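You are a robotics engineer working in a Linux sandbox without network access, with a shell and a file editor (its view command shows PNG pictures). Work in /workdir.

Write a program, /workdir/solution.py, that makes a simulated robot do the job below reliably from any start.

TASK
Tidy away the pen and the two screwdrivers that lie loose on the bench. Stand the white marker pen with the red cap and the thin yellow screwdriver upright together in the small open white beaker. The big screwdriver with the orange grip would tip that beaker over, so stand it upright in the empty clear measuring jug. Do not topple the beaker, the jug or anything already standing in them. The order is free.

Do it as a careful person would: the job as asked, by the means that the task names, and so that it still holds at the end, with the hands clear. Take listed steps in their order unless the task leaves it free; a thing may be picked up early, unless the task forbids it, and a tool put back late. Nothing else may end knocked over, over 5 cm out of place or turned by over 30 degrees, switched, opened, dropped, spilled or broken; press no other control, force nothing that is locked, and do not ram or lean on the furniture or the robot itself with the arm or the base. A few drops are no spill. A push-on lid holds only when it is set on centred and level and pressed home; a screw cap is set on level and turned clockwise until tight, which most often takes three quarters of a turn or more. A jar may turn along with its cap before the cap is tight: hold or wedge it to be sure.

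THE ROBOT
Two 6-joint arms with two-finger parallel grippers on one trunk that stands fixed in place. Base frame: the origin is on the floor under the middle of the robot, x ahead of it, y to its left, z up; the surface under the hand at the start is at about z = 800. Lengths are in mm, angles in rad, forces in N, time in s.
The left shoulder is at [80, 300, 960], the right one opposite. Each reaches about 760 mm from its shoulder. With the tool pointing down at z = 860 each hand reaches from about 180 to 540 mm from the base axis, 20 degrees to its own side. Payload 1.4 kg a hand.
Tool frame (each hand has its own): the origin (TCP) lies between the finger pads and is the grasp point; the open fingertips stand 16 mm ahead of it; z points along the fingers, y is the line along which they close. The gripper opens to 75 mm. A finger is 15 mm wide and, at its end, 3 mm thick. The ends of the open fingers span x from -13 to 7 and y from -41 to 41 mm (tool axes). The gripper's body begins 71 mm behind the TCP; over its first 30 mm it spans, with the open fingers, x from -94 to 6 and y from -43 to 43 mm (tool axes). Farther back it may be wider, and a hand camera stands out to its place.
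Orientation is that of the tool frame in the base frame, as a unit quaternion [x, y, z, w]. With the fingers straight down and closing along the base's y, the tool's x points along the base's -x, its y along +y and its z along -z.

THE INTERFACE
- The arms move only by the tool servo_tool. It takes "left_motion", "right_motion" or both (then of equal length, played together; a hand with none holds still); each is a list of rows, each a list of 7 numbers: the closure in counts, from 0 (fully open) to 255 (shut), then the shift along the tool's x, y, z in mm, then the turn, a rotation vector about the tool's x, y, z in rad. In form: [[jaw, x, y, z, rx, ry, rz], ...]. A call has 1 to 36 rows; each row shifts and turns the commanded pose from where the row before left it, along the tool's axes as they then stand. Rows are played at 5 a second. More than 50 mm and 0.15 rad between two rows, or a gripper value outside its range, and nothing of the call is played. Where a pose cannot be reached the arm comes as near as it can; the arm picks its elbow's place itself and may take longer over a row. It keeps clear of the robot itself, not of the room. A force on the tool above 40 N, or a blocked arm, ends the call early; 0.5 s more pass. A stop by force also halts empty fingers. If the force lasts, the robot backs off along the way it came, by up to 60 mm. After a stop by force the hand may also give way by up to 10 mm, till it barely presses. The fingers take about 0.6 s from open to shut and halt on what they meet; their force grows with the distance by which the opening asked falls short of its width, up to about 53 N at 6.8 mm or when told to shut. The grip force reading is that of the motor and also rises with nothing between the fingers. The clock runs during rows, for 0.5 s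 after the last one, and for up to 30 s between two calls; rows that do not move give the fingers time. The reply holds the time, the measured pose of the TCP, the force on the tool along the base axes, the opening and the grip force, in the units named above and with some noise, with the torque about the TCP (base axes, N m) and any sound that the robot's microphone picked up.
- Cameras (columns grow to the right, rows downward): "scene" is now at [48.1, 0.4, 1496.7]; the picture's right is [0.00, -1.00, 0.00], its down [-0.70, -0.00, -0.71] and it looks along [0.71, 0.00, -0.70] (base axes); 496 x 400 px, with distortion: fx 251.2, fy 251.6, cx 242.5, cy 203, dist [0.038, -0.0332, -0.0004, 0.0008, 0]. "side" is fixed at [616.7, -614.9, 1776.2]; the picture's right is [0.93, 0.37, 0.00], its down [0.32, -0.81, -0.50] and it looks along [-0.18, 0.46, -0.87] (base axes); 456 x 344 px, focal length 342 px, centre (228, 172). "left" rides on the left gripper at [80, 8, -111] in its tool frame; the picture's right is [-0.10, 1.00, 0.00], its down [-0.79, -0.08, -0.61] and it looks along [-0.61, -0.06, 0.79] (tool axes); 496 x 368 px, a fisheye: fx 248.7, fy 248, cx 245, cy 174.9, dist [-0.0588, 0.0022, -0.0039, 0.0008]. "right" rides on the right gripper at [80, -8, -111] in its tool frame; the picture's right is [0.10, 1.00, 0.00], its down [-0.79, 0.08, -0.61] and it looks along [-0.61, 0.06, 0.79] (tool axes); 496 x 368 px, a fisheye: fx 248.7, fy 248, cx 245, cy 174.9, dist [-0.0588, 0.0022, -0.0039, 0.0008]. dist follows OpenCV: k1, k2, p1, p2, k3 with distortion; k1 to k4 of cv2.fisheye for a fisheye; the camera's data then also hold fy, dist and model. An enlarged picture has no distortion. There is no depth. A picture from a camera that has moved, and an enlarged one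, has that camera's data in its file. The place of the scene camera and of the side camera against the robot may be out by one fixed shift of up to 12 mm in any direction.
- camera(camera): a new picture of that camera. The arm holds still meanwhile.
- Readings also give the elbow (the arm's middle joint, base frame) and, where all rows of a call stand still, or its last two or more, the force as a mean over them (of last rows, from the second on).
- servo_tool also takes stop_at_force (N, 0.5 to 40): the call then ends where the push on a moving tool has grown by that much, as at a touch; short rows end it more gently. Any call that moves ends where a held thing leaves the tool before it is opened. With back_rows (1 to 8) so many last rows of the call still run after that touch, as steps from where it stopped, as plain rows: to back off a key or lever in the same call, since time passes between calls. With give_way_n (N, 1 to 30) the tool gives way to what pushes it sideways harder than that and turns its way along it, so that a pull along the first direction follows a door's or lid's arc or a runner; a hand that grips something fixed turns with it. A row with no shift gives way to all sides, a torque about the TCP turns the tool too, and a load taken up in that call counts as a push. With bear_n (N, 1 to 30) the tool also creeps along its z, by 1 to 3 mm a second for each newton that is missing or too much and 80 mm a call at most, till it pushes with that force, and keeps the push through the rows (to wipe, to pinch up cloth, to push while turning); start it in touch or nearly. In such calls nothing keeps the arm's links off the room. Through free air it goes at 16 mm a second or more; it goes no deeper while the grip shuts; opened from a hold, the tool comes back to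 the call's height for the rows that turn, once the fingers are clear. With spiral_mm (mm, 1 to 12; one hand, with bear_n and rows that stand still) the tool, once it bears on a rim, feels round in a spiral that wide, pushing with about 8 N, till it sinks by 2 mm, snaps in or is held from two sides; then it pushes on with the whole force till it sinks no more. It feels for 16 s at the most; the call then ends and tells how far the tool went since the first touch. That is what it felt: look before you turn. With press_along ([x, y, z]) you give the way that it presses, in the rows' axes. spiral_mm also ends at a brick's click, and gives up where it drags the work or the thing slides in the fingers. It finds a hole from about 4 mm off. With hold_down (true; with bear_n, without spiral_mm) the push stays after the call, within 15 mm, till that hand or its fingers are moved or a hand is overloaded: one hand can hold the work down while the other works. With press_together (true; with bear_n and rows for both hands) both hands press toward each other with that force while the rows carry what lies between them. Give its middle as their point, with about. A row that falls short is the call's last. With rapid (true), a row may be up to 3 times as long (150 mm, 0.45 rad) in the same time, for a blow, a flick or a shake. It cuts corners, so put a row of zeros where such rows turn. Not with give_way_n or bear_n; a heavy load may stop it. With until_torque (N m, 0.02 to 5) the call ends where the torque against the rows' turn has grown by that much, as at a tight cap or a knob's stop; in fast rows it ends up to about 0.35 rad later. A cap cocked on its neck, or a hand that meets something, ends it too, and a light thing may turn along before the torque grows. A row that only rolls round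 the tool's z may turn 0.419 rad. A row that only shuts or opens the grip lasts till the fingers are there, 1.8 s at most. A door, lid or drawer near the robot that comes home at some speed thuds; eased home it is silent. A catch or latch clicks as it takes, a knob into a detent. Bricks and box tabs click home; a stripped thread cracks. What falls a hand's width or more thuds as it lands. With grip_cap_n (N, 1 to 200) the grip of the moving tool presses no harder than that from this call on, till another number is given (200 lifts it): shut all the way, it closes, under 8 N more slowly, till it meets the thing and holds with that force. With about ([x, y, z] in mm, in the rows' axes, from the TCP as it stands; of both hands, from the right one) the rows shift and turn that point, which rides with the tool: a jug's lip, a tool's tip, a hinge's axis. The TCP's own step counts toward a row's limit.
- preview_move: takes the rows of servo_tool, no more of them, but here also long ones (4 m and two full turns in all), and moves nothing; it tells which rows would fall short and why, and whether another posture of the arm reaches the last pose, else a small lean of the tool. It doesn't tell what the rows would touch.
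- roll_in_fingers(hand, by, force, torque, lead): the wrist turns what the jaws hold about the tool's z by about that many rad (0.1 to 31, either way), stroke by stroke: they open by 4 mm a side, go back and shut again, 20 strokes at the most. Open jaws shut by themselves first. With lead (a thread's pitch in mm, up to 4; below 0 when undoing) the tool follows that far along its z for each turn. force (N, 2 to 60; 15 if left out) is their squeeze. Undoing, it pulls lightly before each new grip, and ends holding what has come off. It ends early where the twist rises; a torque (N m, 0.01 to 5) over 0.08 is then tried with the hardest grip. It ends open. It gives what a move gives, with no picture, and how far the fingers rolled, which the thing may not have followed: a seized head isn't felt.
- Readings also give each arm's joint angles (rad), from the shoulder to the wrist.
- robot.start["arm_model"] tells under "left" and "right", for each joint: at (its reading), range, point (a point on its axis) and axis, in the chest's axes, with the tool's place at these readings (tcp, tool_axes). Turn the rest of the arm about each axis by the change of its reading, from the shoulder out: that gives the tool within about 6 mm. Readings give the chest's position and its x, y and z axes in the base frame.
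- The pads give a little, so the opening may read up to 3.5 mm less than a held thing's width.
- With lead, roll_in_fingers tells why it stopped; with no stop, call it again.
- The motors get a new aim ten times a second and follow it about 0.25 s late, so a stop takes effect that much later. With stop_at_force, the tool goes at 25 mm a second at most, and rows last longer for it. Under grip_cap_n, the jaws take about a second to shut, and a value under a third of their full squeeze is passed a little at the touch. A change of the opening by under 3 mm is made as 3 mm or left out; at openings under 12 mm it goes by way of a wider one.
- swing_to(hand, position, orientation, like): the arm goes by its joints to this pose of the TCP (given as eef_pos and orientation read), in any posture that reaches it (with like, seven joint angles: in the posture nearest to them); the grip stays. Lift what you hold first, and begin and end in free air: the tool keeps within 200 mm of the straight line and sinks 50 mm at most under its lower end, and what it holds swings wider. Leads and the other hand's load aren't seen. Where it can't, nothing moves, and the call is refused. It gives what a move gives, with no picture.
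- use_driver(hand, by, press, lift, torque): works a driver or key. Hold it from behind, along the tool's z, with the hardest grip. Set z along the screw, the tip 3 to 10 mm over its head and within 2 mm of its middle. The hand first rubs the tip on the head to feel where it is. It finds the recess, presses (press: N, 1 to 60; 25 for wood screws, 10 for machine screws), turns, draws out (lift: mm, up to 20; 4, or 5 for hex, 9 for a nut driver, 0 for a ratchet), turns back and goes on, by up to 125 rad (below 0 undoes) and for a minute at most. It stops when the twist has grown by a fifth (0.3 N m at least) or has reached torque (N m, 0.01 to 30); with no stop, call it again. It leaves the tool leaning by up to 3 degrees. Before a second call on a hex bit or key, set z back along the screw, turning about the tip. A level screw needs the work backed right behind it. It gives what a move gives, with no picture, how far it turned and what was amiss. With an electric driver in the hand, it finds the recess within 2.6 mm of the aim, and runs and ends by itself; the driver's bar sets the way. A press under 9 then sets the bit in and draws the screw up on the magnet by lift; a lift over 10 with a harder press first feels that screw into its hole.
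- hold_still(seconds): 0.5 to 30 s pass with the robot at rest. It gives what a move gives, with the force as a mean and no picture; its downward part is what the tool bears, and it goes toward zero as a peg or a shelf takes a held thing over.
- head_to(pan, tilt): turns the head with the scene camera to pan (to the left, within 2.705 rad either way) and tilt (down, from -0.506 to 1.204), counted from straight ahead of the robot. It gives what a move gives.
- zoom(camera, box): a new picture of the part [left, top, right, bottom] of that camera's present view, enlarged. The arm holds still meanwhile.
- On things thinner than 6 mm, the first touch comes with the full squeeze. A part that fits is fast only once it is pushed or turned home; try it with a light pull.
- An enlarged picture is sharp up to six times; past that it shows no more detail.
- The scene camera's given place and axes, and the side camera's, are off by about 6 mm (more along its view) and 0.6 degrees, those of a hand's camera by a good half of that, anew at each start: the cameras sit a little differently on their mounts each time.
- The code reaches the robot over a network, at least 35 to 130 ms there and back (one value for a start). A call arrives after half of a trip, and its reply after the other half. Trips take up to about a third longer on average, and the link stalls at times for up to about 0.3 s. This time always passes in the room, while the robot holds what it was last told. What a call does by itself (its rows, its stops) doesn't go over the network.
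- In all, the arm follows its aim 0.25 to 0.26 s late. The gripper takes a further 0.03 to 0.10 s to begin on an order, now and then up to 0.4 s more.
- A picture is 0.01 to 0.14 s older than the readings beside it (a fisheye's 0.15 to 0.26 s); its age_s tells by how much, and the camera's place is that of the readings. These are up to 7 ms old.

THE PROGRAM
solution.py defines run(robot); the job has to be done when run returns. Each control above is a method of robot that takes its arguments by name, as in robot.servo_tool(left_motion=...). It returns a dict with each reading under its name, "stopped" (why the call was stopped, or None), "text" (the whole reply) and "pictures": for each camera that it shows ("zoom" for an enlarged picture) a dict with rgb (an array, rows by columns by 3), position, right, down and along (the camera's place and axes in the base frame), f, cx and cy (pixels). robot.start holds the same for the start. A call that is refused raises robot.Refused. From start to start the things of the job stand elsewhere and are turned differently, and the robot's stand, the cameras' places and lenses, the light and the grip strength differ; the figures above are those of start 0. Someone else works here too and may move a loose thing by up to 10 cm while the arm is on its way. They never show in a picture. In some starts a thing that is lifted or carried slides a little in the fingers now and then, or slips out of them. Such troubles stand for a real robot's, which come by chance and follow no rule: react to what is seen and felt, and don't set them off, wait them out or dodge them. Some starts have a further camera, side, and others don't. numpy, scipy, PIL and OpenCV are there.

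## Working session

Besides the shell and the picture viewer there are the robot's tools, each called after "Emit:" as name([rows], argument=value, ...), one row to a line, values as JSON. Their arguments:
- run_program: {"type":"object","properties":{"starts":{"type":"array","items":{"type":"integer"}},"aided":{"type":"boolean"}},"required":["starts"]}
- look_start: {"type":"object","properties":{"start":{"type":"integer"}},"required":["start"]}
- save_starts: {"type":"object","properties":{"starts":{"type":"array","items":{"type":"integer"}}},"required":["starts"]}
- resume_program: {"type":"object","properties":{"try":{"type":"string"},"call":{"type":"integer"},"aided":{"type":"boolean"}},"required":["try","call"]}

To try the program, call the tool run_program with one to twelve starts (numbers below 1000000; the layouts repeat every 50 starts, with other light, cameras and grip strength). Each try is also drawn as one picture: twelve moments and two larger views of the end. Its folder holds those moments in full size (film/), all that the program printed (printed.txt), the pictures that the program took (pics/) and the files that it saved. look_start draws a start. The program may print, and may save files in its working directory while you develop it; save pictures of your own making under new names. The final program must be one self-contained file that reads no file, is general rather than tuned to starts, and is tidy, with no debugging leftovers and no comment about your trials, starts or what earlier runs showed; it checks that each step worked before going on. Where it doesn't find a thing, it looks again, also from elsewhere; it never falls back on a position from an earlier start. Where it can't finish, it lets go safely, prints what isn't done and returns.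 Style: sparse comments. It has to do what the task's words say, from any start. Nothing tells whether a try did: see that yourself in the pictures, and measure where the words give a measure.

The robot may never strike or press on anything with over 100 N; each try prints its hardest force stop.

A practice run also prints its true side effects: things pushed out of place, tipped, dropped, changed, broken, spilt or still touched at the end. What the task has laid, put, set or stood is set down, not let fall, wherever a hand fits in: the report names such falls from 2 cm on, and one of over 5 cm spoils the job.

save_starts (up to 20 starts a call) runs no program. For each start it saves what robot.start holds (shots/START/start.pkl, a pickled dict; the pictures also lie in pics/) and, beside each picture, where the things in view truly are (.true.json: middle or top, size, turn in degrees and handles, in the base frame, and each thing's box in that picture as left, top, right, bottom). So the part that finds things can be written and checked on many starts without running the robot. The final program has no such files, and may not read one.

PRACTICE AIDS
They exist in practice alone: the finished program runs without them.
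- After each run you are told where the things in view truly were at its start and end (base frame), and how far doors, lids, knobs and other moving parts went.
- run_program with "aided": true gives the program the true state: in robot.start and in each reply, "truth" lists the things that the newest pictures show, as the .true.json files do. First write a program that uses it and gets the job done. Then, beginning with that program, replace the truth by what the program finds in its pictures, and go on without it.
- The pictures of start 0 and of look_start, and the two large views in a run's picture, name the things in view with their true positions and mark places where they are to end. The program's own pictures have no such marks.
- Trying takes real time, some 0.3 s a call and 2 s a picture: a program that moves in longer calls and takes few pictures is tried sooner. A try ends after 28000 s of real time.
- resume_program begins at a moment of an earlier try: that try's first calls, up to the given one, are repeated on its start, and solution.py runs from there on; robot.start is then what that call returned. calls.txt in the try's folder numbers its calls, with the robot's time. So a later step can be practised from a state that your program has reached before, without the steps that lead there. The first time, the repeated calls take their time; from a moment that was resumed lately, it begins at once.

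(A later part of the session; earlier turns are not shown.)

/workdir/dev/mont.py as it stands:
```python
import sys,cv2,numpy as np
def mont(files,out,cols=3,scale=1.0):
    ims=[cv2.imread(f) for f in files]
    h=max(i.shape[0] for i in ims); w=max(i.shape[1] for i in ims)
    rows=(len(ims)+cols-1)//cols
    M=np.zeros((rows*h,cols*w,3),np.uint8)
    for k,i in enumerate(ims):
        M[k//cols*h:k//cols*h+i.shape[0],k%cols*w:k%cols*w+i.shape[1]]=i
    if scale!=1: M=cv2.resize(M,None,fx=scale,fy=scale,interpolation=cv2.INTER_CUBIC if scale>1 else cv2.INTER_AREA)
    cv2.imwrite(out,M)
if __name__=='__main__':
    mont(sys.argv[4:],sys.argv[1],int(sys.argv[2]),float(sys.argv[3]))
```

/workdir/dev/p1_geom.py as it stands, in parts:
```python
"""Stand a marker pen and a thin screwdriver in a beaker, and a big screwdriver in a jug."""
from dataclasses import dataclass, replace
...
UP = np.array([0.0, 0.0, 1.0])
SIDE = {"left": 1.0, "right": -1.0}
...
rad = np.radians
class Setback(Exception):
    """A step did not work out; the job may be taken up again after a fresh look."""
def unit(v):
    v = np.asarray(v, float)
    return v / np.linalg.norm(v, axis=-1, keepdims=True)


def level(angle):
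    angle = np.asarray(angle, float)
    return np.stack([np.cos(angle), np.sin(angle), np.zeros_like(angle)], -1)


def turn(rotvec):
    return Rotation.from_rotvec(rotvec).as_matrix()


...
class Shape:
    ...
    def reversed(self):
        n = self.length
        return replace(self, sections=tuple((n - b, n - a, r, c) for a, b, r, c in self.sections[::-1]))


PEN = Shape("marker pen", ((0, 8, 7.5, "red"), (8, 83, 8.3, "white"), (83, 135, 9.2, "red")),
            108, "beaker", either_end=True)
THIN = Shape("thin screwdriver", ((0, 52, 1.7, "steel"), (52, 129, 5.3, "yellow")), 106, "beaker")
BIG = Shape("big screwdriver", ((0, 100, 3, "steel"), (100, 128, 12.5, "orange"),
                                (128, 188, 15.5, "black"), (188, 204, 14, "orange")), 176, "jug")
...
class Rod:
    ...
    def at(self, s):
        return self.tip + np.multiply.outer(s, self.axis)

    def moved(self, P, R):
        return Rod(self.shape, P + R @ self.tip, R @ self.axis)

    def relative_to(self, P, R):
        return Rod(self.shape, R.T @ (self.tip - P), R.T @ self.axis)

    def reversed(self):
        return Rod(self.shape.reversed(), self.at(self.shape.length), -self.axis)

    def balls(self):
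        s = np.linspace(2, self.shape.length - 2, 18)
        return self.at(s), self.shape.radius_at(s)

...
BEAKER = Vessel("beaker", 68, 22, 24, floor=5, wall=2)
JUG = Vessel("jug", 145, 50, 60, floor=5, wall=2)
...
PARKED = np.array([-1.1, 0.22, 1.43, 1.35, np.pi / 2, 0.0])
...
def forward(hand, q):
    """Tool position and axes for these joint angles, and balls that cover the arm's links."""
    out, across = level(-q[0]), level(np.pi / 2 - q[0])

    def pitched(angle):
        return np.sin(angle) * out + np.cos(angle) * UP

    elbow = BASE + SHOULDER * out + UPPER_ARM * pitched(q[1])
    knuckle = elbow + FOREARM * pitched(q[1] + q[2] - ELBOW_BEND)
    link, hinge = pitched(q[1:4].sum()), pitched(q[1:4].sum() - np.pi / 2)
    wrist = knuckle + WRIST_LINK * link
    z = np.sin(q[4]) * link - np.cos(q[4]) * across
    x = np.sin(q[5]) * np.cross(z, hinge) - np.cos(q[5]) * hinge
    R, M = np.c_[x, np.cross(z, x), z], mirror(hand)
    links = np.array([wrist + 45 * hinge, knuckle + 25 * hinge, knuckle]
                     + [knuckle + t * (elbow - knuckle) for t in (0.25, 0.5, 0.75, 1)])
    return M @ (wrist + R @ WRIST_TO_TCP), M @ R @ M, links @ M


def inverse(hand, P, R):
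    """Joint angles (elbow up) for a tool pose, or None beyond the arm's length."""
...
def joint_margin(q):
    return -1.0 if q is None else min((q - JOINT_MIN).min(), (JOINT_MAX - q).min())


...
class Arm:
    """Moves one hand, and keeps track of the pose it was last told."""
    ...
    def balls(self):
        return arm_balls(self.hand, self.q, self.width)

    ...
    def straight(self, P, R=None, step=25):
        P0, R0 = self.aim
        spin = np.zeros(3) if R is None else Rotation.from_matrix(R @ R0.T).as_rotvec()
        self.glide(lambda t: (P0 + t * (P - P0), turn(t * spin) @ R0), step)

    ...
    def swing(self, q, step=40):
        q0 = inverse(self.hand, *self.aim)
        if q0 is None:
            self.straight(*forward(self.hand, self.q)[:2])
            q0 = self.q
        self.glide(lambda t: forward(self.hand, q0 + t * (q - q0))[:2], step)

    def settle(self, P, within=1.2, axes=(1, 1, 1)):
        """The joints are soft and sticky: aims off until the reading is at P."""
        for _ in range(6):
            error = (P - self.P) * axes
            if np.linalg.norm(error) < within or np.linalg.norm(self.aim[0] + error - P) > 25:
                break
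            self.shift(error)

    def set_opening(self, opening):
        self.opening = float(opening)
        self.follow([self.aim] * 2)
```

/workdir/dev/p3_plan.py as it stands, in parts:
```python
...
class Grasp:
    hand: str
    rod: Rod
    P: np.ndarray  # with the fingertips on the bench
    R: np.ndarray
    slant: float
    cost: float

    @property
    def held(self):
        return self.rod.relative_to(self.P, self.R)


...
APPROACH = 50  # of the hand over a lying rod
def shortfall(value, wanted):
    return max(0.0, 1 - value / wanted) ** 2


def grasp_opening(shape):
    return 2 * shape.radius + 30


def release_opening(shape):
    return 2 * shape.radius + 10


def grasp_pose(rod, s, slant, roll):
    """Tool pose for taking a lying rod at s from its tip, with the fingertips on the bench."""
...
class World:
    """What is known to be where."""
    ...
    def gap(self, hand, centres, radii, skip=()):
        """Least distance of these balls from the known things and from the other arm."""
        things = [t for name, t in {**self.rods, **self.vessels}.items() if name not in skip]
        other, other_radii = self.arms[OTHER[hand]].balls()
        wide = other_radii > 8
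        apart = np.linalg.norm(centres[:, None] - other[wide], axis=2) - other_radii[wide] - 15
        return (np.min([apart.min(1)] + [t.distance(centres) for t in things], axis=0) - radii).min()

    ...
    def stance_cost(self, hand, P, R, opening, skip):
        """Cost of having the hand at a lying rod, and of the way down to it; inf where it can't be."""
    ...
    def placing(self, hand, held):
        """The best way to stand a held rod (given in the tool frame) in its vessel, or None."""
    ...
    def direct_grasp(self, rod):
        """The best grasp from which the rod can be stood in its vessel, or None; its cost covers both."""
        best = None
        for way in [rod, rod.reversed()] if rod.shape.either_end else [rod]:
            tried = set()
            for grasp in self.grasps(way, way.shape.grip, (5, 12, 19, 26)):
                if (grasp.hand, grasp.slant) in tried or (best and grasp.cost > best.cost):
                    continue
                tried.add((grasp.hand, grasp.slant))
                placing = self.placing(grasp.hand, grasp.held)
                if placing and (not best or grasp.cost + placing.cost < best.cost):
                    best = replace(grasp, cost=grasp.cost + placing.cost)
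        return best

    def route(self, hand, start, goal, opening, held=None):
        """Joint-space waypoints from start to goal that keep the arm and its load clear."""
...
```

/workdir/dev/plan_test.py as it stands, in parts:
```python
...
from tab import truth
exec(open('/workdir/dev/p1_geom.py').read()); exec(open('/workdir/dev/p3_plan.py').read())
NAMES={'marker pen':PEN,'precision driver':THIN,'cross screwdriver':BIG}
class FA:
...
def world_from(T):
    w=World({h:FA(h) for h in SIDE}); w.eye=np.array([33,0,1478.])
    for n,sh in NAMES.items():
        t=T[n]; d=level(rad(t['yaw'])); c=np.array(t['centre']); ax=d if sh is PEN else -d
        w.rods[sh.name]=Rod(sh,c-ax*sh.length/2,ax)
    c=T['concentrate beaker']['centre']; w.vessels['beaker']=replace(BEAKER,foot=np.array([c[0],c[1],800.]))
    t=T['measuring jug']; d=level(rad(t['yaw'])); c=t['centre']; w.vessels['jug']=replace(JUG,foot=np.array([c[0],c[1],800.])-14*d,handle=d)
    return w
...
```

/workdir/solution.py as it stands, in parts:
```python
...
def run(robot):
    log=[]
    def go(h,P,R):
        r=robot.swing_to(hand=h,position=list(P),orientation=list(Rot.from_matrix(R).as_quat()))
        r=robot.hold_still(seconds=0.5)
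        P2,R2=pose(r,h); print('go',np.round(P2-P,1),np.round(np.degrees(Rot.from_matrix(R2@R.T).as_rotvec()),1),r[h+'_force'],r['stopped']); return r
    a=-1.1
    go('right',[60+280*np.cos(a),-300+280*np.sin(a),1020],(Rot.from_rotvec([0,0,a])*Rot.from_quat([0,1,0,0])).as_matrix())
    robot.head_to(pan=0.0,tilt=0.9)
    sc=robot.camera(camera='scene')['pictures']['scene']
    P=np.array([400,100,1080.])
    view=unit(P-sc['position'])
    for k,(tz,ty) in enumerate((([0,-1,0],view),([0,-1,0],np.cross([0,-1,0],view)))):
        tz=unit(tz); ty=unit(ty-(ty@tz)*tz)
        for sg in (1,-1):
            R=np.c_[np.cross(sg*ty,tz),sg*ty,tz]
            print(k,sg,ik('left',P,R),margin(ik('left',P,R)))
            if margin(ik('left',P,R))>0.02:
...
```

```bash
cd /workdir; cat >> dev/p3_plan.py <<'E'

    def laying(self, rod):
        """A grasp, and a yaw and shift that lay the rod where it can be taken for standing it up."""
        shape = rod.shape
        s = shape.grip - 0.13 * shape.length
        grasps = sorted(self.grasps(rod, s, (-20, -10, 0, 10, 20, 30))
                        + self.grasps(rod.reversed(), shape.length - s, (-20, -10, 0, 10, 20, 30)),
                        key=lambda g: g.cost + 2 * g.slant ** 2)
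        pivot = rod.at(s)
        places = []
        for shift in [np.array([x, y, 0.0]) for x in range(-160, 121, 40) for y in range(-200, 201, 40)]:
            for yaw in rad(np.arange(-180, 180, 20)):
                spin = turn(yaw * UP)
                laid = rod.moved(pivot + shift - spin @ pivot, spin)
                centres, radii = laid.balls()
                room = np.min(self.clutter.room(centres) - radii)
                if room < 25:
                    continue
                P, R = grasp_pose(laid, shape.grip, rad(12), 0)
                hand = max(SIDE, key=lambda h: joint_margin(inverse(h, P, R)))
                margin = joint_margin(inverse(hand, P, R))
                if margin > 0.12:
                    room = min(room, self.gap(hand, centres, radii, (shape.name,)))
                    cost = 6 * shortfall(room, 75) + 2 * shortfall(margin, 0.35) + np.linalg.norm(shift) / 250
                    places += [(cost + 0.05 * abs(yaw), spin, pivot + shift - spin @ pivot)] * bool(room > 25)
        best, checks = None, 0
        for cost, spin, offset in sorted(places, key=lambda p: p[0]):
            if checks > 8 or (best and cost > best[0]):
                break
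            options = [(g.cost + 2 * g.slant ** 2 + self.stance_cost(
                g.hand, offset + spin @ g.P, spin @ g.R, release_opening(shape), (shape.name,)), g) for g in grasps[:14]]
            first_cost, grasp = min(options, key=lambda o: o[0], default=(np.inf, None))
            if first_cost == np.inf or (best and cost + first_cost > best[0]):
                continue
            checks += 1
            after = self.direct_grasp(rod.moved(offset, spin))
            if after and (not best or cost + first_cost + after.own_cost < best[0]):
                best = cost + first_cost + after.own_cost, grasp, spin, offset
        return best
E
python3 - <<'E'
import re
p='/workdir/dev/p3_plan.py'; s=open(p).read()
s=s.replace("""    slant: float
    cost: float

    @property""","""    slant: float
    cost: float
    later_cost: float = 0.0  # of standing the rod up from this grasp

    @property""")
s=s.replace('''"""The best grasp from which the rod can be stood in its vessel, or None; its cost covers both."""
        best = None''','''"""The best grasp from which the rod can be stood in its vessel, or None."""
        best, least = None, np.inf''')
s=s.replace("in tried or (best and grasp.cost > best.cost):","in tried or grasp.cost > least:")
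s=s.replace("""                if placing and (not best or grasp.cost + placing.cost < best.cost):
                    best = replace(grasp, cost=grasp.cost + placing.cost)""","""                if placing and grasp.cost + placing.cost < least:
                    best, least = replace(grasp, later_cost=placing.cost), grasp.cost + placing.cost""")
s=s.replace("after.own_cost","after.cost")
open(p,'w').write(s)
E
cat > dev/p4_aided.py <<'E'


import pickle, time
NAMES = {'marker pen': PEN, 'precision driver': THIN, 'cross screwdriver': BIG}
LOG = []

class FakeClutter:
    def __init__(self, T):
        m = T['multimeter']; a = rad(m['yaw'] + 90); self.n = level(a); self.c = np.array(m['centre'])
    def distance(self, p): return np.maximum(-50 - (p - self.c) @ self.n, 0)
    def room(self, p):
        d = (p - self.c) @ self.n
        return np.minimum(-80 - d, d + 335)

def box_round(sc, pts, pad, least=83):
    uv = proj(sc, pts); lo, hi = uv.min(0) - pad, uv.max(0) + pad
    c = (lo + hi) / 2; w = max(hi[0] - lo[0], (hi[1] - lo[1]) * 1.24, least); h = w / 1.24
    l = int(np.clip(c[0] - w / 2, 0, 496 - w)); t = int(np.clip(c[1] - h / 2, 0, sc['rgb'].shape[0] - h))
    return [l, t, int(l + w), int(t + h)]
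def camR(p): return np.array([p['right'],p['down'],p['along']],float)
def proj(p,X):
    X=np.asarray(X,float); c=(X.reshape(-1,3)-p['position'])@camR(p).T
    x,y=c[:,0]/c[:,2],c[:,1]/c[:,2]; d=p.get('dist')
    if p.get('model')=='fisheye':
        r=np.hypot(c[:,0],c[:,1])+1e-9; t=np.arctan2(r,c[:,2]); k=t*(1+d[0]*t**2+d[1]*t**4+d[2]*t**6+d[3]*t**8)/r
        x,y=c[:,0]*k,c[:,1]*k
    return np.c_[p['cx']+p['f']*x,p['cy']+p.get('fy',p['f'])*y].reshape(X.shape[:-1]+(2,))

def run(robot):
    arms = {h: Arm(robot, h) for h in SIDE}
    w = World(arms)
    T = {}
    def keep(tag, r, **kw):
        T.update({t['name']: t for t in r['truth']})
        LOG.append(dict(tag=tag, pic=list(r['pictures'].values())[0], truth=r['truth'], arms={h: (a.P, a.R, a.width) for h, a in arms.items()}, **kw)); return r
    def park(a):
        for q in w.route(a.hand, a.q, PARKED, a.width): a.swing(q)
    for a in arms.values():
        a.shift(90 * UP); a.swing(np.r_[a.q[0], PARKED[1:]]); a.swing(PARKED)
    robot.head_to(pan=0.0, tilt=1.0)
    sc = keep('scene', robot.camera(camera='scene'))['pictures']['scene']
    w.eye = sc['position']
    T.update({t['name']: t for t in robot.start['truth']})
    w.clutter = FakeClutter(T)
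    def update(names=NAMES):
        for n in names:
            sh = NAMES[n]
            t = T[n]; d = level(rad(t['yaw'])); c = np.array(t['centre']); ax = d if sh is PEN else -d
            if c[2] < 825: w.rods[sh.name] = Rod(sh, c - ax * sh.length / 2, ax)
        c = T['concentrate beaker']['centre']; w.vessels['beaker'] = replace(BEAKER, foot=np.array([c[0], c[1], 800.]))
        t = T['measuring jug']; d = level(rad(t['yaw'])); c = t['centre']; w.vessels['jug'] = replace(JUG, foot=np.array([c[0], c[1], 800.]) - 14 * d, handle=d)
    update()
    for box in ([50, 95, 265, 268], [231, 95, 446, 268]): keep('tile', robot.zoom(camera='scene', box=box))
    for v in w.vessels.values(): keep('vessel', robot.zoom(camera='scene', box=box_round(sc, [v.foot, v.rim], 8 + v.rim_radius * 0.5)), name=v.name)
    def goto(a, P, R, held=None):
        for q in w.route(a.hand, a.q, inverse(a.hand, P, R), a.width, held): a.swing(q, 30)
    def touch(a, P):
        a.straight(np.r_[a.aim[0][:2], P[2] + 8], step=15)
        a.settle(P, 2, (1, 1, 0))
        for k in range(9):
            z = a.P[2]; a.shift(-4 * UP)
            if z - a.P[2] < 1.3 and k > 0: break
        print('  touch', k, 'dz', round(a.P[2] - P[2], 1), 'lag', np.round(a.aim[0] - a.P, 1))
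    def pick(g, n):
        a = arms[g.hand]; sh = g.rod.shape
        a.opening = 75
        goto(a, g.P + APPROACH * UP, g.R); a.settle(g.P + APPROACH * UP, 2.5)
        keep('hand', robot.camera(camera=a.hand), name=n, hand=a.hand)
        keep('handzoom', robot.zoom(camera=a.hand, box=[120, 0, 370, 250]), name=n, hand=a.hand)
        a.set_opening(grasp_opening(sh))
        touch(a, g.P)
        a.set_opening(0); a.set_opening(0)
        held = g.rod.relative_to(a.P, a.R)
        print('  width', a.width, np.round(held.tip, 1), np.round(held.axis, 3))
        a.straight(a.P + 45 * UP, step=15); print('  lifted', a.width)
        return a, held
    for n, sh in NAMES.items():
      try:
        keep('rod', robot.zoom(camera='scene', box=box_round(sc, w.rods[sh.name].balls()[0], 10)), name=n); update([n])
        g = w.direct_grasp(w.rods[sh.name])
        if g is None or g.cost > 2.5:
            t0 = time.time(); c, g, spin, off = w.laying(w.rods[sh.name]); print(n, 'relay', round(c, 2), round(time.time() - t0, 1))
            a, held = pick(g, n)
            P, R = off + spin @ g.P, spin @ g.R
            goto(a, P + 45 * UP, R, held); touch(a, P)
            a.set_opening(release_opening(sh) + 10); a.straight(a.P + APPROACH * UP)
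            w.rods[sh.name] = w.rods[sh.name].moved(off, spin)
            park(a)
            keep('rod', robot.zoom(camera='scene', box=box_round(sc, w.rods[sh.name].balls()[0], 10)), name=n); print('  laid err', np.round(T[n]['centre'] - w.rods[sh.name].at(sh.length / 2), 1)); update([n])
            g = w.direct_grasp(w.rods[sh.name])
        print(n, g.hand, 'slant', round(np.degrees(g.slant)), round(g.cost, 2), round(g.later_cost, 2))
        a, held = pick(g, n)
        keep('inhand', robot.camera(camera=a.hand), name=n, hand=a.hand)
        p = w.placing(a.hand, held); v = w.vessels[sh.goes_in]
        H = p.P + (p.depth + 8) * p.rod.axis
        goto(a, H, p.R, held); a.settle(H)
        now = held.moved(a.P, a.R)
        keep('hover', robot.zoom(camera='scene', box=box_round(sc, [v.foot, now.tip, now.at(sh.length)], 12)), name=n, guess=(now.tip, now.axis), rev=held.shape.sections != sh.sections)
        t = T[n]; err = t['centre'] - now.at(sh.length / 2)
        print('  hover err', np.round(err, 1), 'width', a.width, t, 'guess tilt', round(np.degrees(np.arccos(now.axis[2])), 1), np.round(now.axis, 2))
        keep('hoverhand', robot.camera(camera=a.hand), name=n, hand=a.hand)
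        for k in (0.75, 0.5, 0.25, 0):
            a.shift(p.P + k * p.depth * p.rod.axis - err - a.P, 12); a.settle(p.P + k * p.depth * p.rod.axis - err, 1.5)
        now = held.moved(a.P, a.R)
        keep('down', robot.zoom(camera='scene', box=box_round(sc, [v.foot, now.tip, now.at(sh.length)], 12)), name=n, guess=(now.tip, now.axis))
        print('  down err', np.round(T[n]['centre'] - p.rod.at(sh.length / 2), 1), T[n]['foot_top_z'], np.round(a.aim[0] - a.P, 1))
        a.set_opening(release_opening(sh)); a.shift(-45 * a.R[:, 2], 10)
        w.rods[sh.name] = p.rod
        park(a)
        keep('stood', robot.zoom(camera='scene', box=box_round(sc, [v.foot, now.tip, now.at(sh.length)], 16)), name=n)
        print('  stood', T[n], np.round(T[n]['centre'] - v.foot, 1)); update([])
        ax = unit(np.array(T[n]['centre']) - p.rod.tip); w.rods[sh.name] = Rod(p.rod.shape, p.rod.tip, ax)
      except Exception as e:
        import traceback; traceback.print_exc(); print('FAIL', repr(e)); break
    pickle.dump(LOG, open('log.pkl', 'wb'))
E
cat dev/p1_geom.py dev/p3_plan.py dev/p4_aided.py > solution.py
```

```text
(no output)
```

Emit:
run_program(starts=[13], aided=true)

```text
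start 13: the program ran to its end; ended at 119 s after 86 calls; force stops 0; side effects: none; picture: runs/005_start13/film.png
truly, at the start (base frame, mm): marker pen middle [505.0, 208.0, 809.0], turned 90.0 degrees; concentrate beaker middle [565.0, 128.0, 834.0], turned 79.0 degrees; precision driver middle [431.0, 391.0, 805.0], turned 100.0 degrees; cross screwdriver middle [500.0, -250.0, 815.0], turned -50.0 degrees; measuring jug middle [529.0, -47.0, 872.0], turned 79.0 degrees; meter probe middle [672.0, -288.0, 805.0], turned -90.0 degrees; meter probe middle [702.0, -288.0, 805.0], turned -90.0 degrees; probe lead middle [672.0, -145.0, 815.0]; servo motor middle [695.0, 435.0, 813.0], turned -55.0 degrees; lithium cell middle [730.0, -380.0, 812.0], turned -90.0 degrees; lithium cell middle [730.0, -414.0, 812.0], turned -90.0 degrees; probe lead middle [743.0, -249.0, 809.0]; cell tray middle [730.0, -415.0, 805.0], turned -90.0 degrees; multimeter dial middle [727.0, -150.0, 839.0], turned to 0.0 degrees (shut 0.0, open 120.0); lithium cell middle [730.0, -448.0, 812.0], turned -90.0 degrees; multimeter middle [739.0, -150.0, 820.0], turned -90.0 degrees
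truly, at the end (base frame, mm): marker pen middle [568.0, 114.0, 870.0], turned -84.0 degrees; concentrate beaker middle [566.0, 127.0, 834.0], turned 79.0 degrees; precision driver middle [508.0, 436.0, 805.0], turned 90.0 degrees; cross screwdriver middle [500.0, -250.0, 815.0], turned -50.0 degrees; measuring jug middle [529.0, -47.0, 872.0], turned 79.0 degrees; probe lead middle [672.0, -145.0, 815.0]; multimeter dial middle [727.0, -150.0, 839.0], turned to 0.0 degrees (shut 0.0, open 120.0); multimeter middle [739.0, -150.0, 820.0], turned -90.0 degrees; meter probe middle [672.0, -288.0, 805.0], turned -90.0 degrees; ultrasonic distance sensor middle [798.0, 19.0, 818.0], turned -79.0 degrees; probe lead middle [743.0, -249.0, 809.0]; meter probe middle [702.0, -288.0, 805.0], turned -90.0 degrees; charger module middle [819.0, -9.0, 808.0], turned -108.0 degrees; single-board computer middle [768.0, 86.0, 816.0], turned 63.0 degrees; flash drive middle [817.0, 61.0, 822.0], turned 63.0 degrees; test lamp bulb middle [860.0, -195.0, 833.0], turned -90.0 degrees
truly, parts that move: multimeter dial turns from 0 (shut) to 120 (open) degrees: 0 at the start, 0 to 0 on the way, 0 at the end; left robot wheel turns from 0 (shut) to 360 (open) degrees: -0 at the start, -0 to -0 on the way, -0 at the end; vice screw turns from 0 (shut) to 1800 (open) degrees: 0 at the start, 0 to 0 on the way, 0 at the end; vice jaw slides from 0 (shut) to 30 (open) mm: 0 at the start, 0 to 0 on the way, 0 at the end
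marker pen left slant 19 0.0 0.04
  touch 1 dz 7.0 lag [-2.3 -2.5 -7. ]
  width 19.0 [100.8  -1.5  47.6] [-0.948  0.002 -0.319]
  lifted 19.0
  hover err [ 1.4  2.1 -0.9] width 19.0 {'name': 'marker pen', 'centre': [577.0, 112.0, 956.0], 'size': [135.0, 20.0, 18.0], 'yaw': -72.0, 'tilt': 80, 'foot_top_z': [888.0, 1024.0]} guess tilt 7.9 [ 0.07 -0.12  0.99]
  down err [ 0.4 -0.1  0.1] [803.0, 940.0] [-5.1  0.3 -6.1]
  stood {'name': 'marker pen', 'centre': [568.0, 114.0, 870.0], 'size': [135.0, 20.0, 18.0], 'yaw': -84.0, 'tilt': 71, 'foot_top_z': [802.0, 937.0]} [  3. -14.  70.]
precision driver left slant 26 0.03 2.87
  touch 4 dz -1.6 lag [ -1.9   1.9 -10.4]
  width 0.0 [96.8  2.3 57.9] [-0.899 -0.008 -0.438]
  lifted 0.0
  hover err [ -49.4  295.1 -146.4] width 0.0 {'name': 'precision driver', 'centre': [508.0, 436.0, 805.0], 'size': [129.0, 12.0, 10.0], 'yaw': 90.0, 'tilt': 0, 'foot_top_z': [800.0, 810.0]} guess tilt 5.6 [-0.1   0.02  1.  ]
Traceback (most recent call last):
  File "solution.py", line 658, in run
    a.shift(p.P + k * p.depth * p.rod.axis - err - a.P, 12); a.settle(p.P + k * p.depth * p.rod.axis - err, 1.5)
    ~~~~~~~^^^^^^^^^^^^^^^^^^^^^^^^^^^^^^^^^^^^^^^^^^^^^^^^
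  File "solution.py", line 281, in shift
    self.straight(self.aim[0] + by, step=step)
    ~~~~~~~~~~~~~^^^^^^^^^^^^^^^^^^^^^^^^^^^^^
  File "solution.py", line 278, in straight
    self.glide(lambda t: (P0 + t * (P - P0), turn(t * spin) @ R0), step)
    ~~~~~~~~~~^^^^^^^^^^^^^^^^^^^^^^^^^^^^^^^^^^^^^^^^^^^^^^^^^^^^^^^^^^
  File "solution.py", line 273, in glide
    self.follow([pose_at((1 - np.cos(np.pi * k / n)) / 2) for k in range(1, n + 1)])
    ~~~~~~~~~~~^^^^^^^^^^^^^^^^^^^^^^^^^^^^^^^^^^^^^^^^^^^^^^^^^^^^^^^^^^^^^^^^^^^^^
  File "solution.py", line 265, in follow
    raise Setback(f"the {self.hand} arm was held up: {reply['stopped'] or 'out of reach'}")
<run_path>.Setback: the left arm was held up: out of reach
FAIL Setback('the left arm was held up: out of reach')
```

```bash
cd /workdir; ls runs/005_start13/pics | grep png | tr '\n' ' '; python3 dev/mont.py dev/m1.png 4 0.8 $(ls runs/005_start13/pics/*.png | tail -n +10)
```

```text
000_left.png 000_right.png 000_scene.png 000_side.png 010_scene.png 011_zoom.png 012_zoom.png 013_zoom.png 014_zoom.png 015_zoom.png 019_left.png 020_zoom.png 030_left.png 041_zoom.png 042_left.png 059_zoom.png 064_zoom.png 065_zoom.png 070_left.png 071_zoom.png 087_left.png 100_zoom.png 101_left.png 
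```

View /workdir/dev/m1.png

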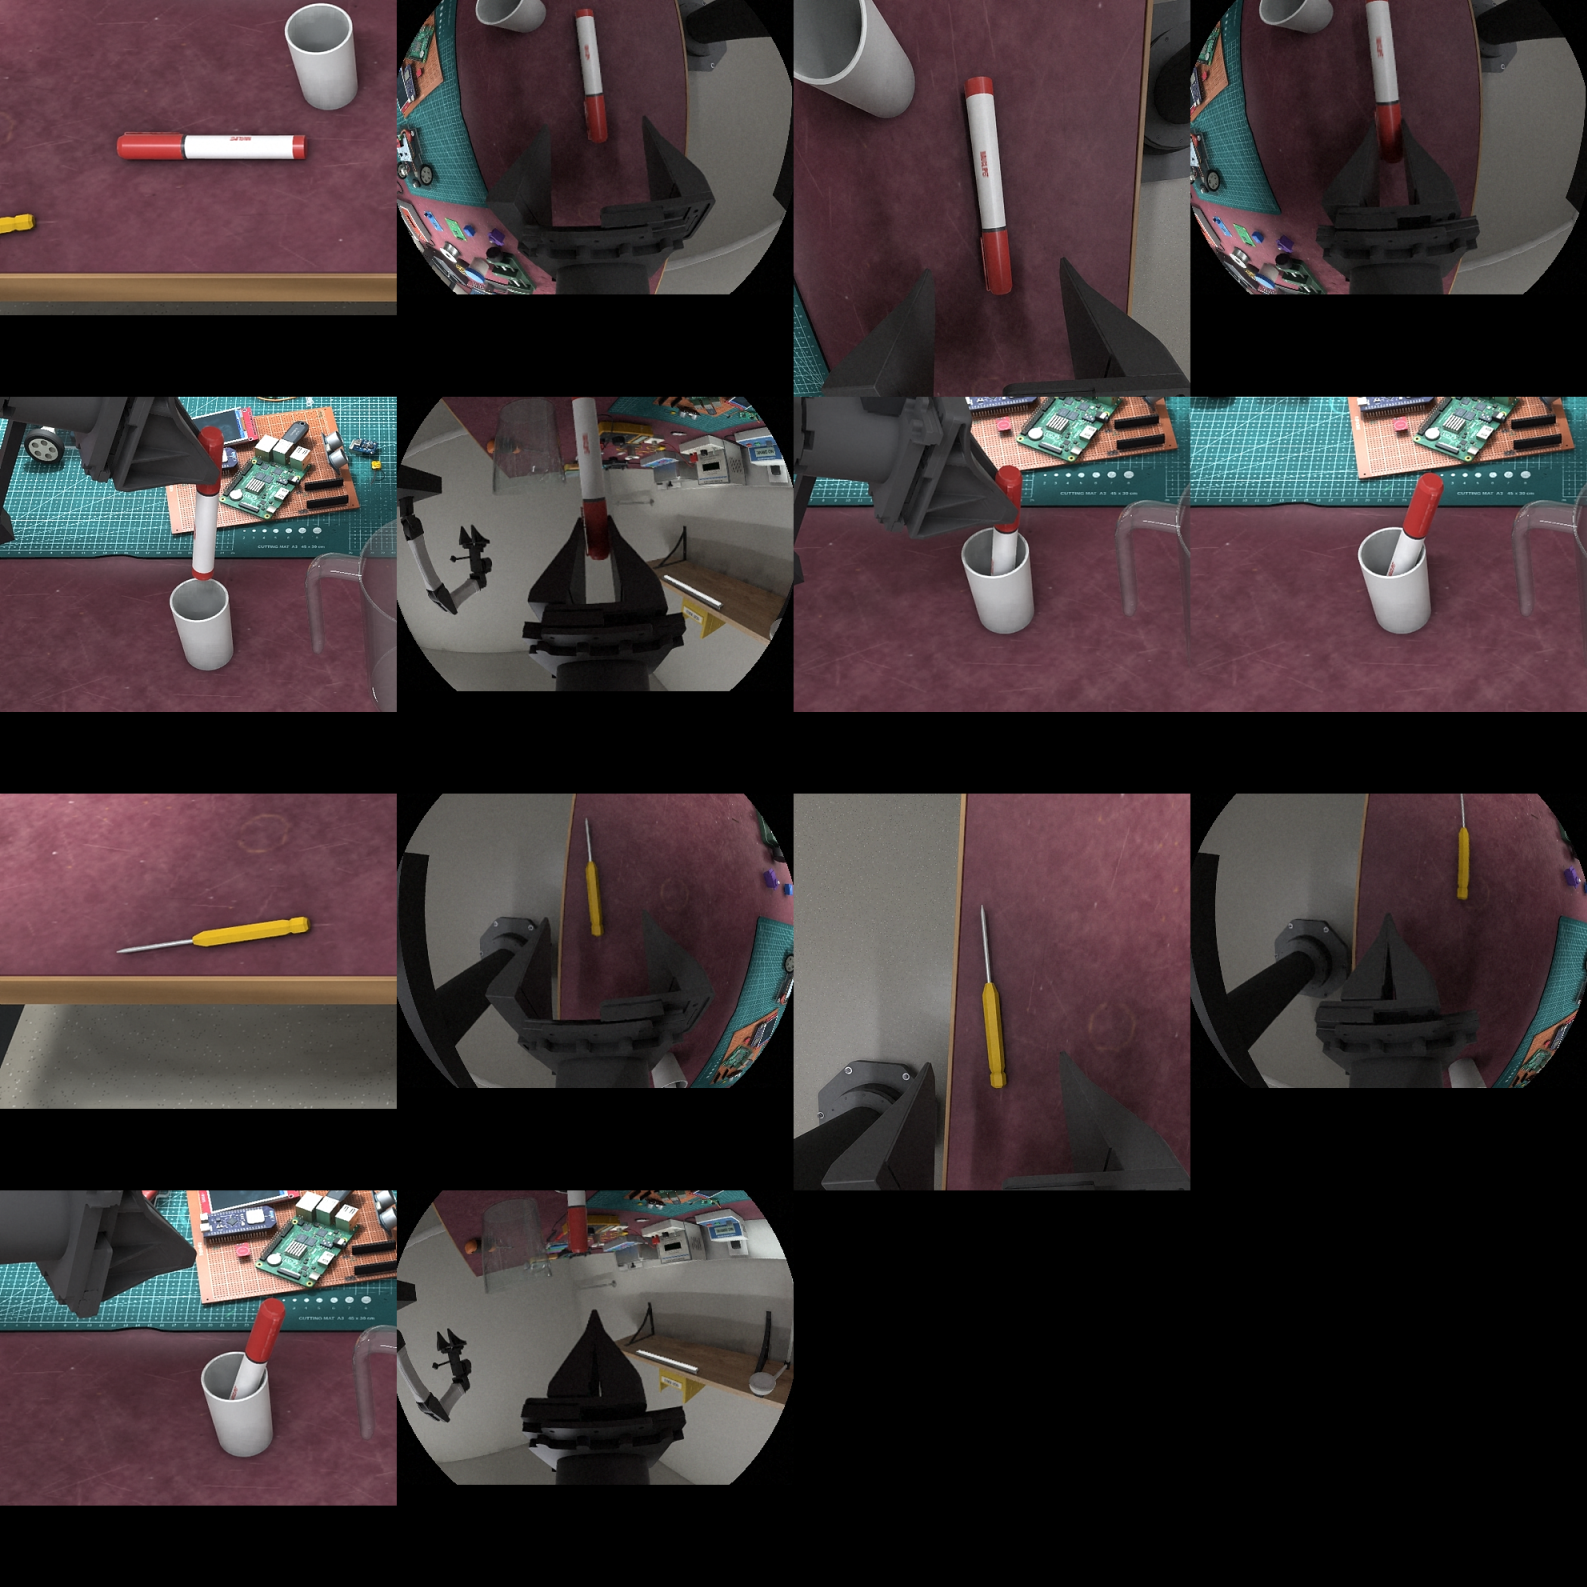

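```bash
cd /workdir; python3 - <<'E'
p='/workdir/dev/p4_aided.py'; s=open(p).read()
s=s.replace("""        for k in range(9):
            z = a.P[2]; a.shift(-4 * UP)
            if z - a.P[2] < 1.3 and k > 0: break
        print('  touch', k,""","""        zs = [a.P[2]]
        for k in range(10):
            a.shift(-4 * UP); zs.append(a.P[2])
            if k > 1 and zs[-3] - zs[-1] < 2.2: break
        print('  touch', np.round(np.array(zs) - P[2], 1),""")
s=s.replace("""        a.straight(a.P + 45 * UP, step=15); print('  lifted', a.width)
""","""        a.straight(a.P + 45 * UP, step=15); print('  lifted', a.width)
        if a.width < 5: raise Setback('empty')
""")
s=s.replace("""    for n, sh in NAMES.items():
      try:
""","""    todo = list(NAMES.items()); fails = 0
    while todo and fails < 4:
      n, sh = todo[0]
      try:
        keep('scene', robot.camera(camera='scene')); update([n])
""")
s=s.replace("""        t = T[n]; err = t['centre'] - now.at(sh.length / 2)
""","""        t = T[n]; err = t['centre'] - now.at(sh.length / 2)
        if a.width < 5: raise Setback('lost')
""")
s=s.replace("""      except Exception as e:
        import traceback; traceback.print_exc(); print('FAIL', repr(e)); break
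""","""        todo.pop(0)
      except Setback as e:
        print('FAIL', repr(e)); fails += 1
        a.set_opening(40); a.straight(a.P + 30 * UP); park(a)
      except Exception as e:
        print('CRASH', repr(e)); todo.pop(0)
""")
s=s.replace("np.round(err, 1), 'width', a.width, t, 'guess tilt', round(np.degrees(np.arccos(now.axis[2])), 1), np.round(now.axis, 2))","np.round(err, 1), 'w', a.width, 'true', t['yaw'], t['tilt'], 'guess', round(np.degrees(np.arctan2(now.axis[1], now.axis[0]))), round(np.degrees(np.arcsin(now.axis[2]))))")
s=s.replace("print('  stood', T[n], np.round","print('  stood', T[n]['yaw'], T[n]['tilt'], T[n]['foot_top_z'], np.round")
s=s.replace("print('  width', a.width, np.round(held.tip, 1), np.round(held.axis, 3))","pass")
s=s.replace("print('  lifted', a.width)","")
s=s.replace("import pickle, time","import pickle, time, sys\nsys.stdout = open('out.txt', 'w', buffering=1)")
open(p,'w').write(s)
p='/workdir/dev/p1_geom.py'; s=open(p).read()
s=s.replace("floor=5","floor=3")
open(p,'w').write(s)
E
cat dev/p1_geom.py dev/p3_plan.py dev/p4_aided.py > solution.py
```

```text
(no output)
```

Emit:
run_program(starts=[13,1,0], aided=true)

```text
start 13: the program ran to its end; ended at 214 s after 171 calls; force stops 0; side effects: none; picture: runs/006_start13/film.png
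truly, at the start (base frame, mm): marker pen middle [505.0, 208.0, 809.0], turned 90.0 degrees; concentrate beaker middle [565.0, 128.0, 834.0], turned 79.0 degrees; precision driver middle [431.0, 391.0, 805.0], turned 100.0 degrees; cross screwdriver middle [500.0, -250.0, 815.0], turned -50.0 degrees; measuring jug middle [529.0, -47.0, 872.0], turned 79.0 degrees; meter probe middle [672.0, -288.0, 805.0], turned -90.0 degrees; meter probe middle [702.0, -288.0, 805.0], turned -90.0 degrees; probe lead middle [672.0, -145.0, 815.0]; servo motor middle [695.0, 435.0, 813.0], turned -55.0 degrees; lithium cell middle [730.0, -380.0, 812.0], turned -90.0 degrees; lithium cell middle [730.0, -414.0, 812.0], turned -90.0 degrees; probe lead middle [743.0, -249.0, 809.0]; cell tray middle [730.0, -415.0, 805.0], turned -90.0 degrees; multimeter dial middle [727.0, -150.0, 839.0], turned to 0.0 degrees (shut 0.0, open 120.0); lithium cell middle [730.0, -448.0, 812.0], turned -90.0 degrees; multimeter middle [739.0, -150.0, 820.0], turned -90.0 degrees
truly, at the end (base frame, mm): marker pen middle [572.0, 112.0, 871.0], turned -86.0 degrees; concentrate beaker middle [570.0, 124.0, 834.0], turned 78.0 degrees; precision driver middle [569.0, 138.0, 865.0], turned -39.0 degrees; cross screwdriver middle [555.0, -56.0, 905.0], turned -172.0 degrees; measuring jug middle [529.0, -47.0, 872.0], turned 79.0 degrees
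truly, parts that move: multimeter dial turns from 0 (shut) to 120 (open) degrees: 0 at the start, 0 to 0 on the way, 0 at the end; left robot wheel turns from 0 (shut) to 360 (open) degrees: -0 at the start, -0 to -0 on the way, -0 at the end; vice screw turns from 0 (shut) to 1800 (open) degrees: 0 at the start, 0 to 0 on the way, 0 at the end; vice jaw slides from 0 (shut) to 30 (open) mm: 0 at the start, 0 to 0 on the way, 0 at the end; test motor disc turns from 0 (shut) to 360 (open) degrees: -0 at the start, -0 to -0 on the way, -0 at the end

start 1: the program crashed; ended at 15 s after 8 calls; force stops 0; side effects: none; picture: runs/006_start1/film.png
truly, at the start (base frame, mm): marker pen middle [542.0, 232.0, 809.0], turned -90.0 degrees; concentrate beaker middle [566.0, 13.0, 834.0], turned -38.0 degrees; precision driver middle [448.0, 283.0, 805.0], turned -95.0 degrees; cross screwdriver middle [473.0, -434.0, 815.0], turned 8.0 degrees; measuring jug middle [492.0, -241.0, 872.0], turned 139.0 degrees; servo motor middle [695.0, 385.0, 813.0], turned -55.0 degrees; vice screw middle [720.0, 451.0, 822.0], turned to 0.0 degrees (shut 0.0, open 1800.0); meter probe middle [672.0, -338.0, 805.0], turned -90.0 degrees; vice jaw middle [720.0, 493.0, 826.0], slid to 0.0 (shut 0.0, open 30.0); probe lead middle [672.0, -195.0, 815.0]; relay middle [765.0, 385.0, 809.0], turned -80.0 degrees; board vice middle [720.0, 520.0, 820.0], turned -90.0 degrees; meter probe middle [702.0, -338.0, 805.0], turned -90.0 degrees; left robot wheel middle [803.0, 256.0, 822.0], turned to -0.0 degrees (shut 0.0, open 360.0); multimeter dial middle [727.0, -200.0, 839.0], turned to 0.0 degrees (shut 0.0, open 120.0); probe lead middle [743.0, -299.0,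 809.0]
truly, at the end (base frame, mm): marker pen middle [542.0, 232.0, 809.0], turned -90.0 degrees; concentrate beaker middle [566.0, 13.0, 834.0], turned -38.0 degrees; precision driver middle [448.0, 283.0, 805.0], turned -95.0 degrees; cross screwdriver middle [473.0, -434.0, 815.0], turned 8.0 degrees; measuring jug middle [492.0, -241.0, 872.0], turned 139.0 degrees
truly, parts that move: vice screw turns from 0 (shut) to 1800 (open) degrees: 0 at the start, 0 to 0 on the way, 0 at the end; vice jaw slides from 0 (shut) to 30 (open) mm: 0 at the start, 0 to 0 on the way, 0 at the end; left robot wheel turns from 0 (shut) to 360 (open) degrees: -0 at the start, -0 to -0 on the way, -0 at the end; multimeter dial turns from 0 (shut) to 120 (open) degrees: 0 at the start, 0 to 0 on the way, 0 at the end
Traceback (most recent call last):
  File "solution.py", line 600, in run
    w.clutter = FakeClutter(T)
                ~~~~~~~~~~~^^^
  File "solution.py", line 565, in __init__
    m = T['multimeter']; a = rad(m['yaw'] + 90); self.n = level(a); self.c = np.array(m['centre'])
        ~^^^^^^^^^^^^^^
KeyError: 'multimeter'

start 0: the program ran to its end; ended at 263 s after 206 calls; force stops 0; side effects: none; picture: runs/006_start0/film.png
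truly, at the start (base frame, mm): marker pen middle [589.0, 260.0, 809.0], turned -103.0 degrees; concentrate beaker middle [645.0, 91.0, 834.0], turned -92.0 degrees; precision driver middle [536.0, 125.0, 805.0], turned -159.0 degrees; cross screwdriver middle [509.0, -405.0, 815.0], turned 81.0 degrees; measuring jug middle [528.0, -94.0, 872.0], turned 78.0 degrees; meter probe middle [672.0, -338.0, 805.0], turned -90.0 degrees; probe lead middle [672.0, -195.0, 815.0]; meter probe middle [702.0, -338.0, 805.0], turned -90.0 degrees; servo motor middle [695.0, 385.0, 813.0], turned -55.0 degrees; multimeter dial middle [727.0, -200.0, 839.0], turned to 0.0 degrees (shut 0.0, open 120.0); probe lead middle [743.0, -299.0, 809.0]; vice screw middle [720.0, 451.0, 822.0], turned to 0.0 degrees (shut 0.0, open 1800.0); lithium cell middle [730.0, -430.0, 812.0], turned -90.0 degrees; multimeter middle [739.0, -200.0, 820.0], turned -90.0 degrees; lithium cell middle [730.0, -464.0, 812.0], turned -90.0 degrees; cell tray middle [730.0, -465.0, 805.0], turned -90.0 degrees
truly, at the end (base frame, mm): marker pen middle [640.0, 80.0, 871.0], turned -130.0 degrees; concentrate beaker middle [648.0, 90.0, 834.0], turned -101.0 degrees; precision driver middle [637.0, 98.0, 864.0], turned -1.0 degrees; cross screwdriver middle [550.0, -109.0, 903.0], turned 165.0 degrees; measuring jug middle [528.0, -94.0, 872.0], turned 78.0 degrees
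truly, parts that move: multimeter dial turns from 0 (shut) to 120 (open) degrees: 0 at the start, 0 to 0 on the way, 0 at the end; vice screw turns from 0 (shut) to 1800 (open) degrees: 0 at the start, 0 to 0 on the way, 0 at the end; vice jaw slides from 0 (shut) to 30 (open) mm: 0 at the start, 0 to 0 on the way, 0 at the end; left robot wheel turns from 0 (shut) to 360 (open) degrees: -0 at the start, -0 to -0 on the way, -0 at the end; robot power switch slides from 0 (shut) to 8 (open) mm: -0 at the start, -0 to -0 on the way, -0 at the end; test motor disc turns from 0 (shut) to 360 (open) degrees: -0 at the start, -0 to -0 on the way, -0 at the end; first sprung contact slides from 0 (shut) to 3 (open) mm: -0 at the start, -0 to -0 on the way, -0 at the end
```

```bash
cd /workdir; cat runs/006_start13/out.txt runs/006_start0/out.txt; python3 dev/mont.py dev/m1.png 4 0.8 $(for s in 13 0; do python3 - <<E
import pickle,cv2,os
L=pickle.load(open('runs/006_start$s/log.pkl','rb'))
os.makedirs('dev/tmp',exist_ok=True)
k=0
for e in L:
    if e['tag'] in('hover','stood') and e['name']!='marker pen':
        f=f'dev/tmp/{$s}_{k}.png'; cv2.imwrite(f,e['pic']['rgb'][...,::-1]); print(f); k+=1
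E
done)
```

```text
marker pen left slant 19 0.0 0.04
  touch [11.1 10.1  6.4  1.8  1.6  1.5] dz 1.5 lag [ -1.7  -2.2 -13.5]
  hover err [ 5.1  5.1 -0.4] w 19.0 true -71.0 81 guess -61 83
  down err [ 1.6 -2.3  2.1] [803.0, 940.0] [ -7.4   2.6 -14.8]
  stood -89.0 79 [803.0, 940.0] [  5. -15.  71.]
precision driver left slant 26 0.03 1.93
  touch [10.4  8.5  4.  -0.5 -1.4 -1.6] dz -1.6 lag [ -3.2   0.2 -10.4]
  hover err [-5.9 -4.7 -6.1] w 10.5 true -22.0 93 guess 141 85
  down err [ 1.1 -1.   0.8] [803.0, 933.0] [-6.3  0.5 -7.9]
  stood -39.0 103 [802.0, 928.0] [ 0. 12. 65.]
cross screwdriver right slant 5 0.21 0.28
  touch [11.4  8.9  4.8  2.3  0.8  0.8] dz 0.8 lag [ -2.2  -1.1 -12.8]
  hover err [-2.8 -0.7 -2.2] w 32.6 true -175.0 84 guess 1 74
  down err [0.9 0.7 3.1] [801.0, 1010.0] [-2.4 -2.1 -8.6]
  stood -172.0 80 [801.0, 1010.0] [ 28.7   4.7 105. ]
marker pen left slant 5 0.24 0.15
  touch [9.8 9.7 6.3 4.2 2.2 1.9 2. ] dz 2.0 lag [ -2.5  -0.4 -18. ]
FAIL Setback('empty')
marker pen left slant 5 2.43 0.14
  touch [11.  11.4  7.2  5.8  5.3] dz 5.3 lag [ -1.7   1.2 -13.3]
  hover err [ 0.5  4.3 -4.9] w 17.0 true -58.0 84 guess -32 83
  down err [ 1.3 -1.6  2.1] [803.0, 941.0] [ -0.1   1.2 -10. ]
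  stood -70.0 81 [803.0, 941.0] [  9. -10.  72.]
precision driver relay 0.74 1.6
  touch [9.7 9.6 7.8 3.5 2.  1.9] dz 1.9 lag [ -2.    1.5 -13.9]
  touch [14.8 11.1  6.8  1.9  1.9  1.5] dz 1.5 lag [ -1.5  -0.  -13.5]
  laid err [-5.2  0.6  0. ]
precision driver left slant 19 0.0 3.06
  touch [ 9.4  6.4  4.2  2.1 -0.9 -1.1 -1.3] dz -1.3 lag [ -1.7  -1.  -14.7]
  hover err [ 8.3  1.5 -0.5] w 10.6 true -1.0 84 guess 171 84
  down err [1.9 2.4 0.8] [803.0, 933.0] [-1.9 -1.4 -8.1]
  stood -1.0 69 [802.0, 926.0] [-10.   8.  64.]
cross screwdriver right slant 5 0.06 0.28
  touch [10.2  6.7  5.2  3.4  1.5  1.2  0.8] dz 0.8 lag [ -2.1   0.2 -16.8]
  hover err [-0.3 -1.2 -2.6] w 31.7 true 166.0 80 guess 1 75
  down err [-0.9 -0.3  1.1] [799.0, 1007.0] [ 0.9  1.3 -1.7]
  stood 165.0 80 [799.0, 1007.0] [ 24.9  -1.3 103. ]
```

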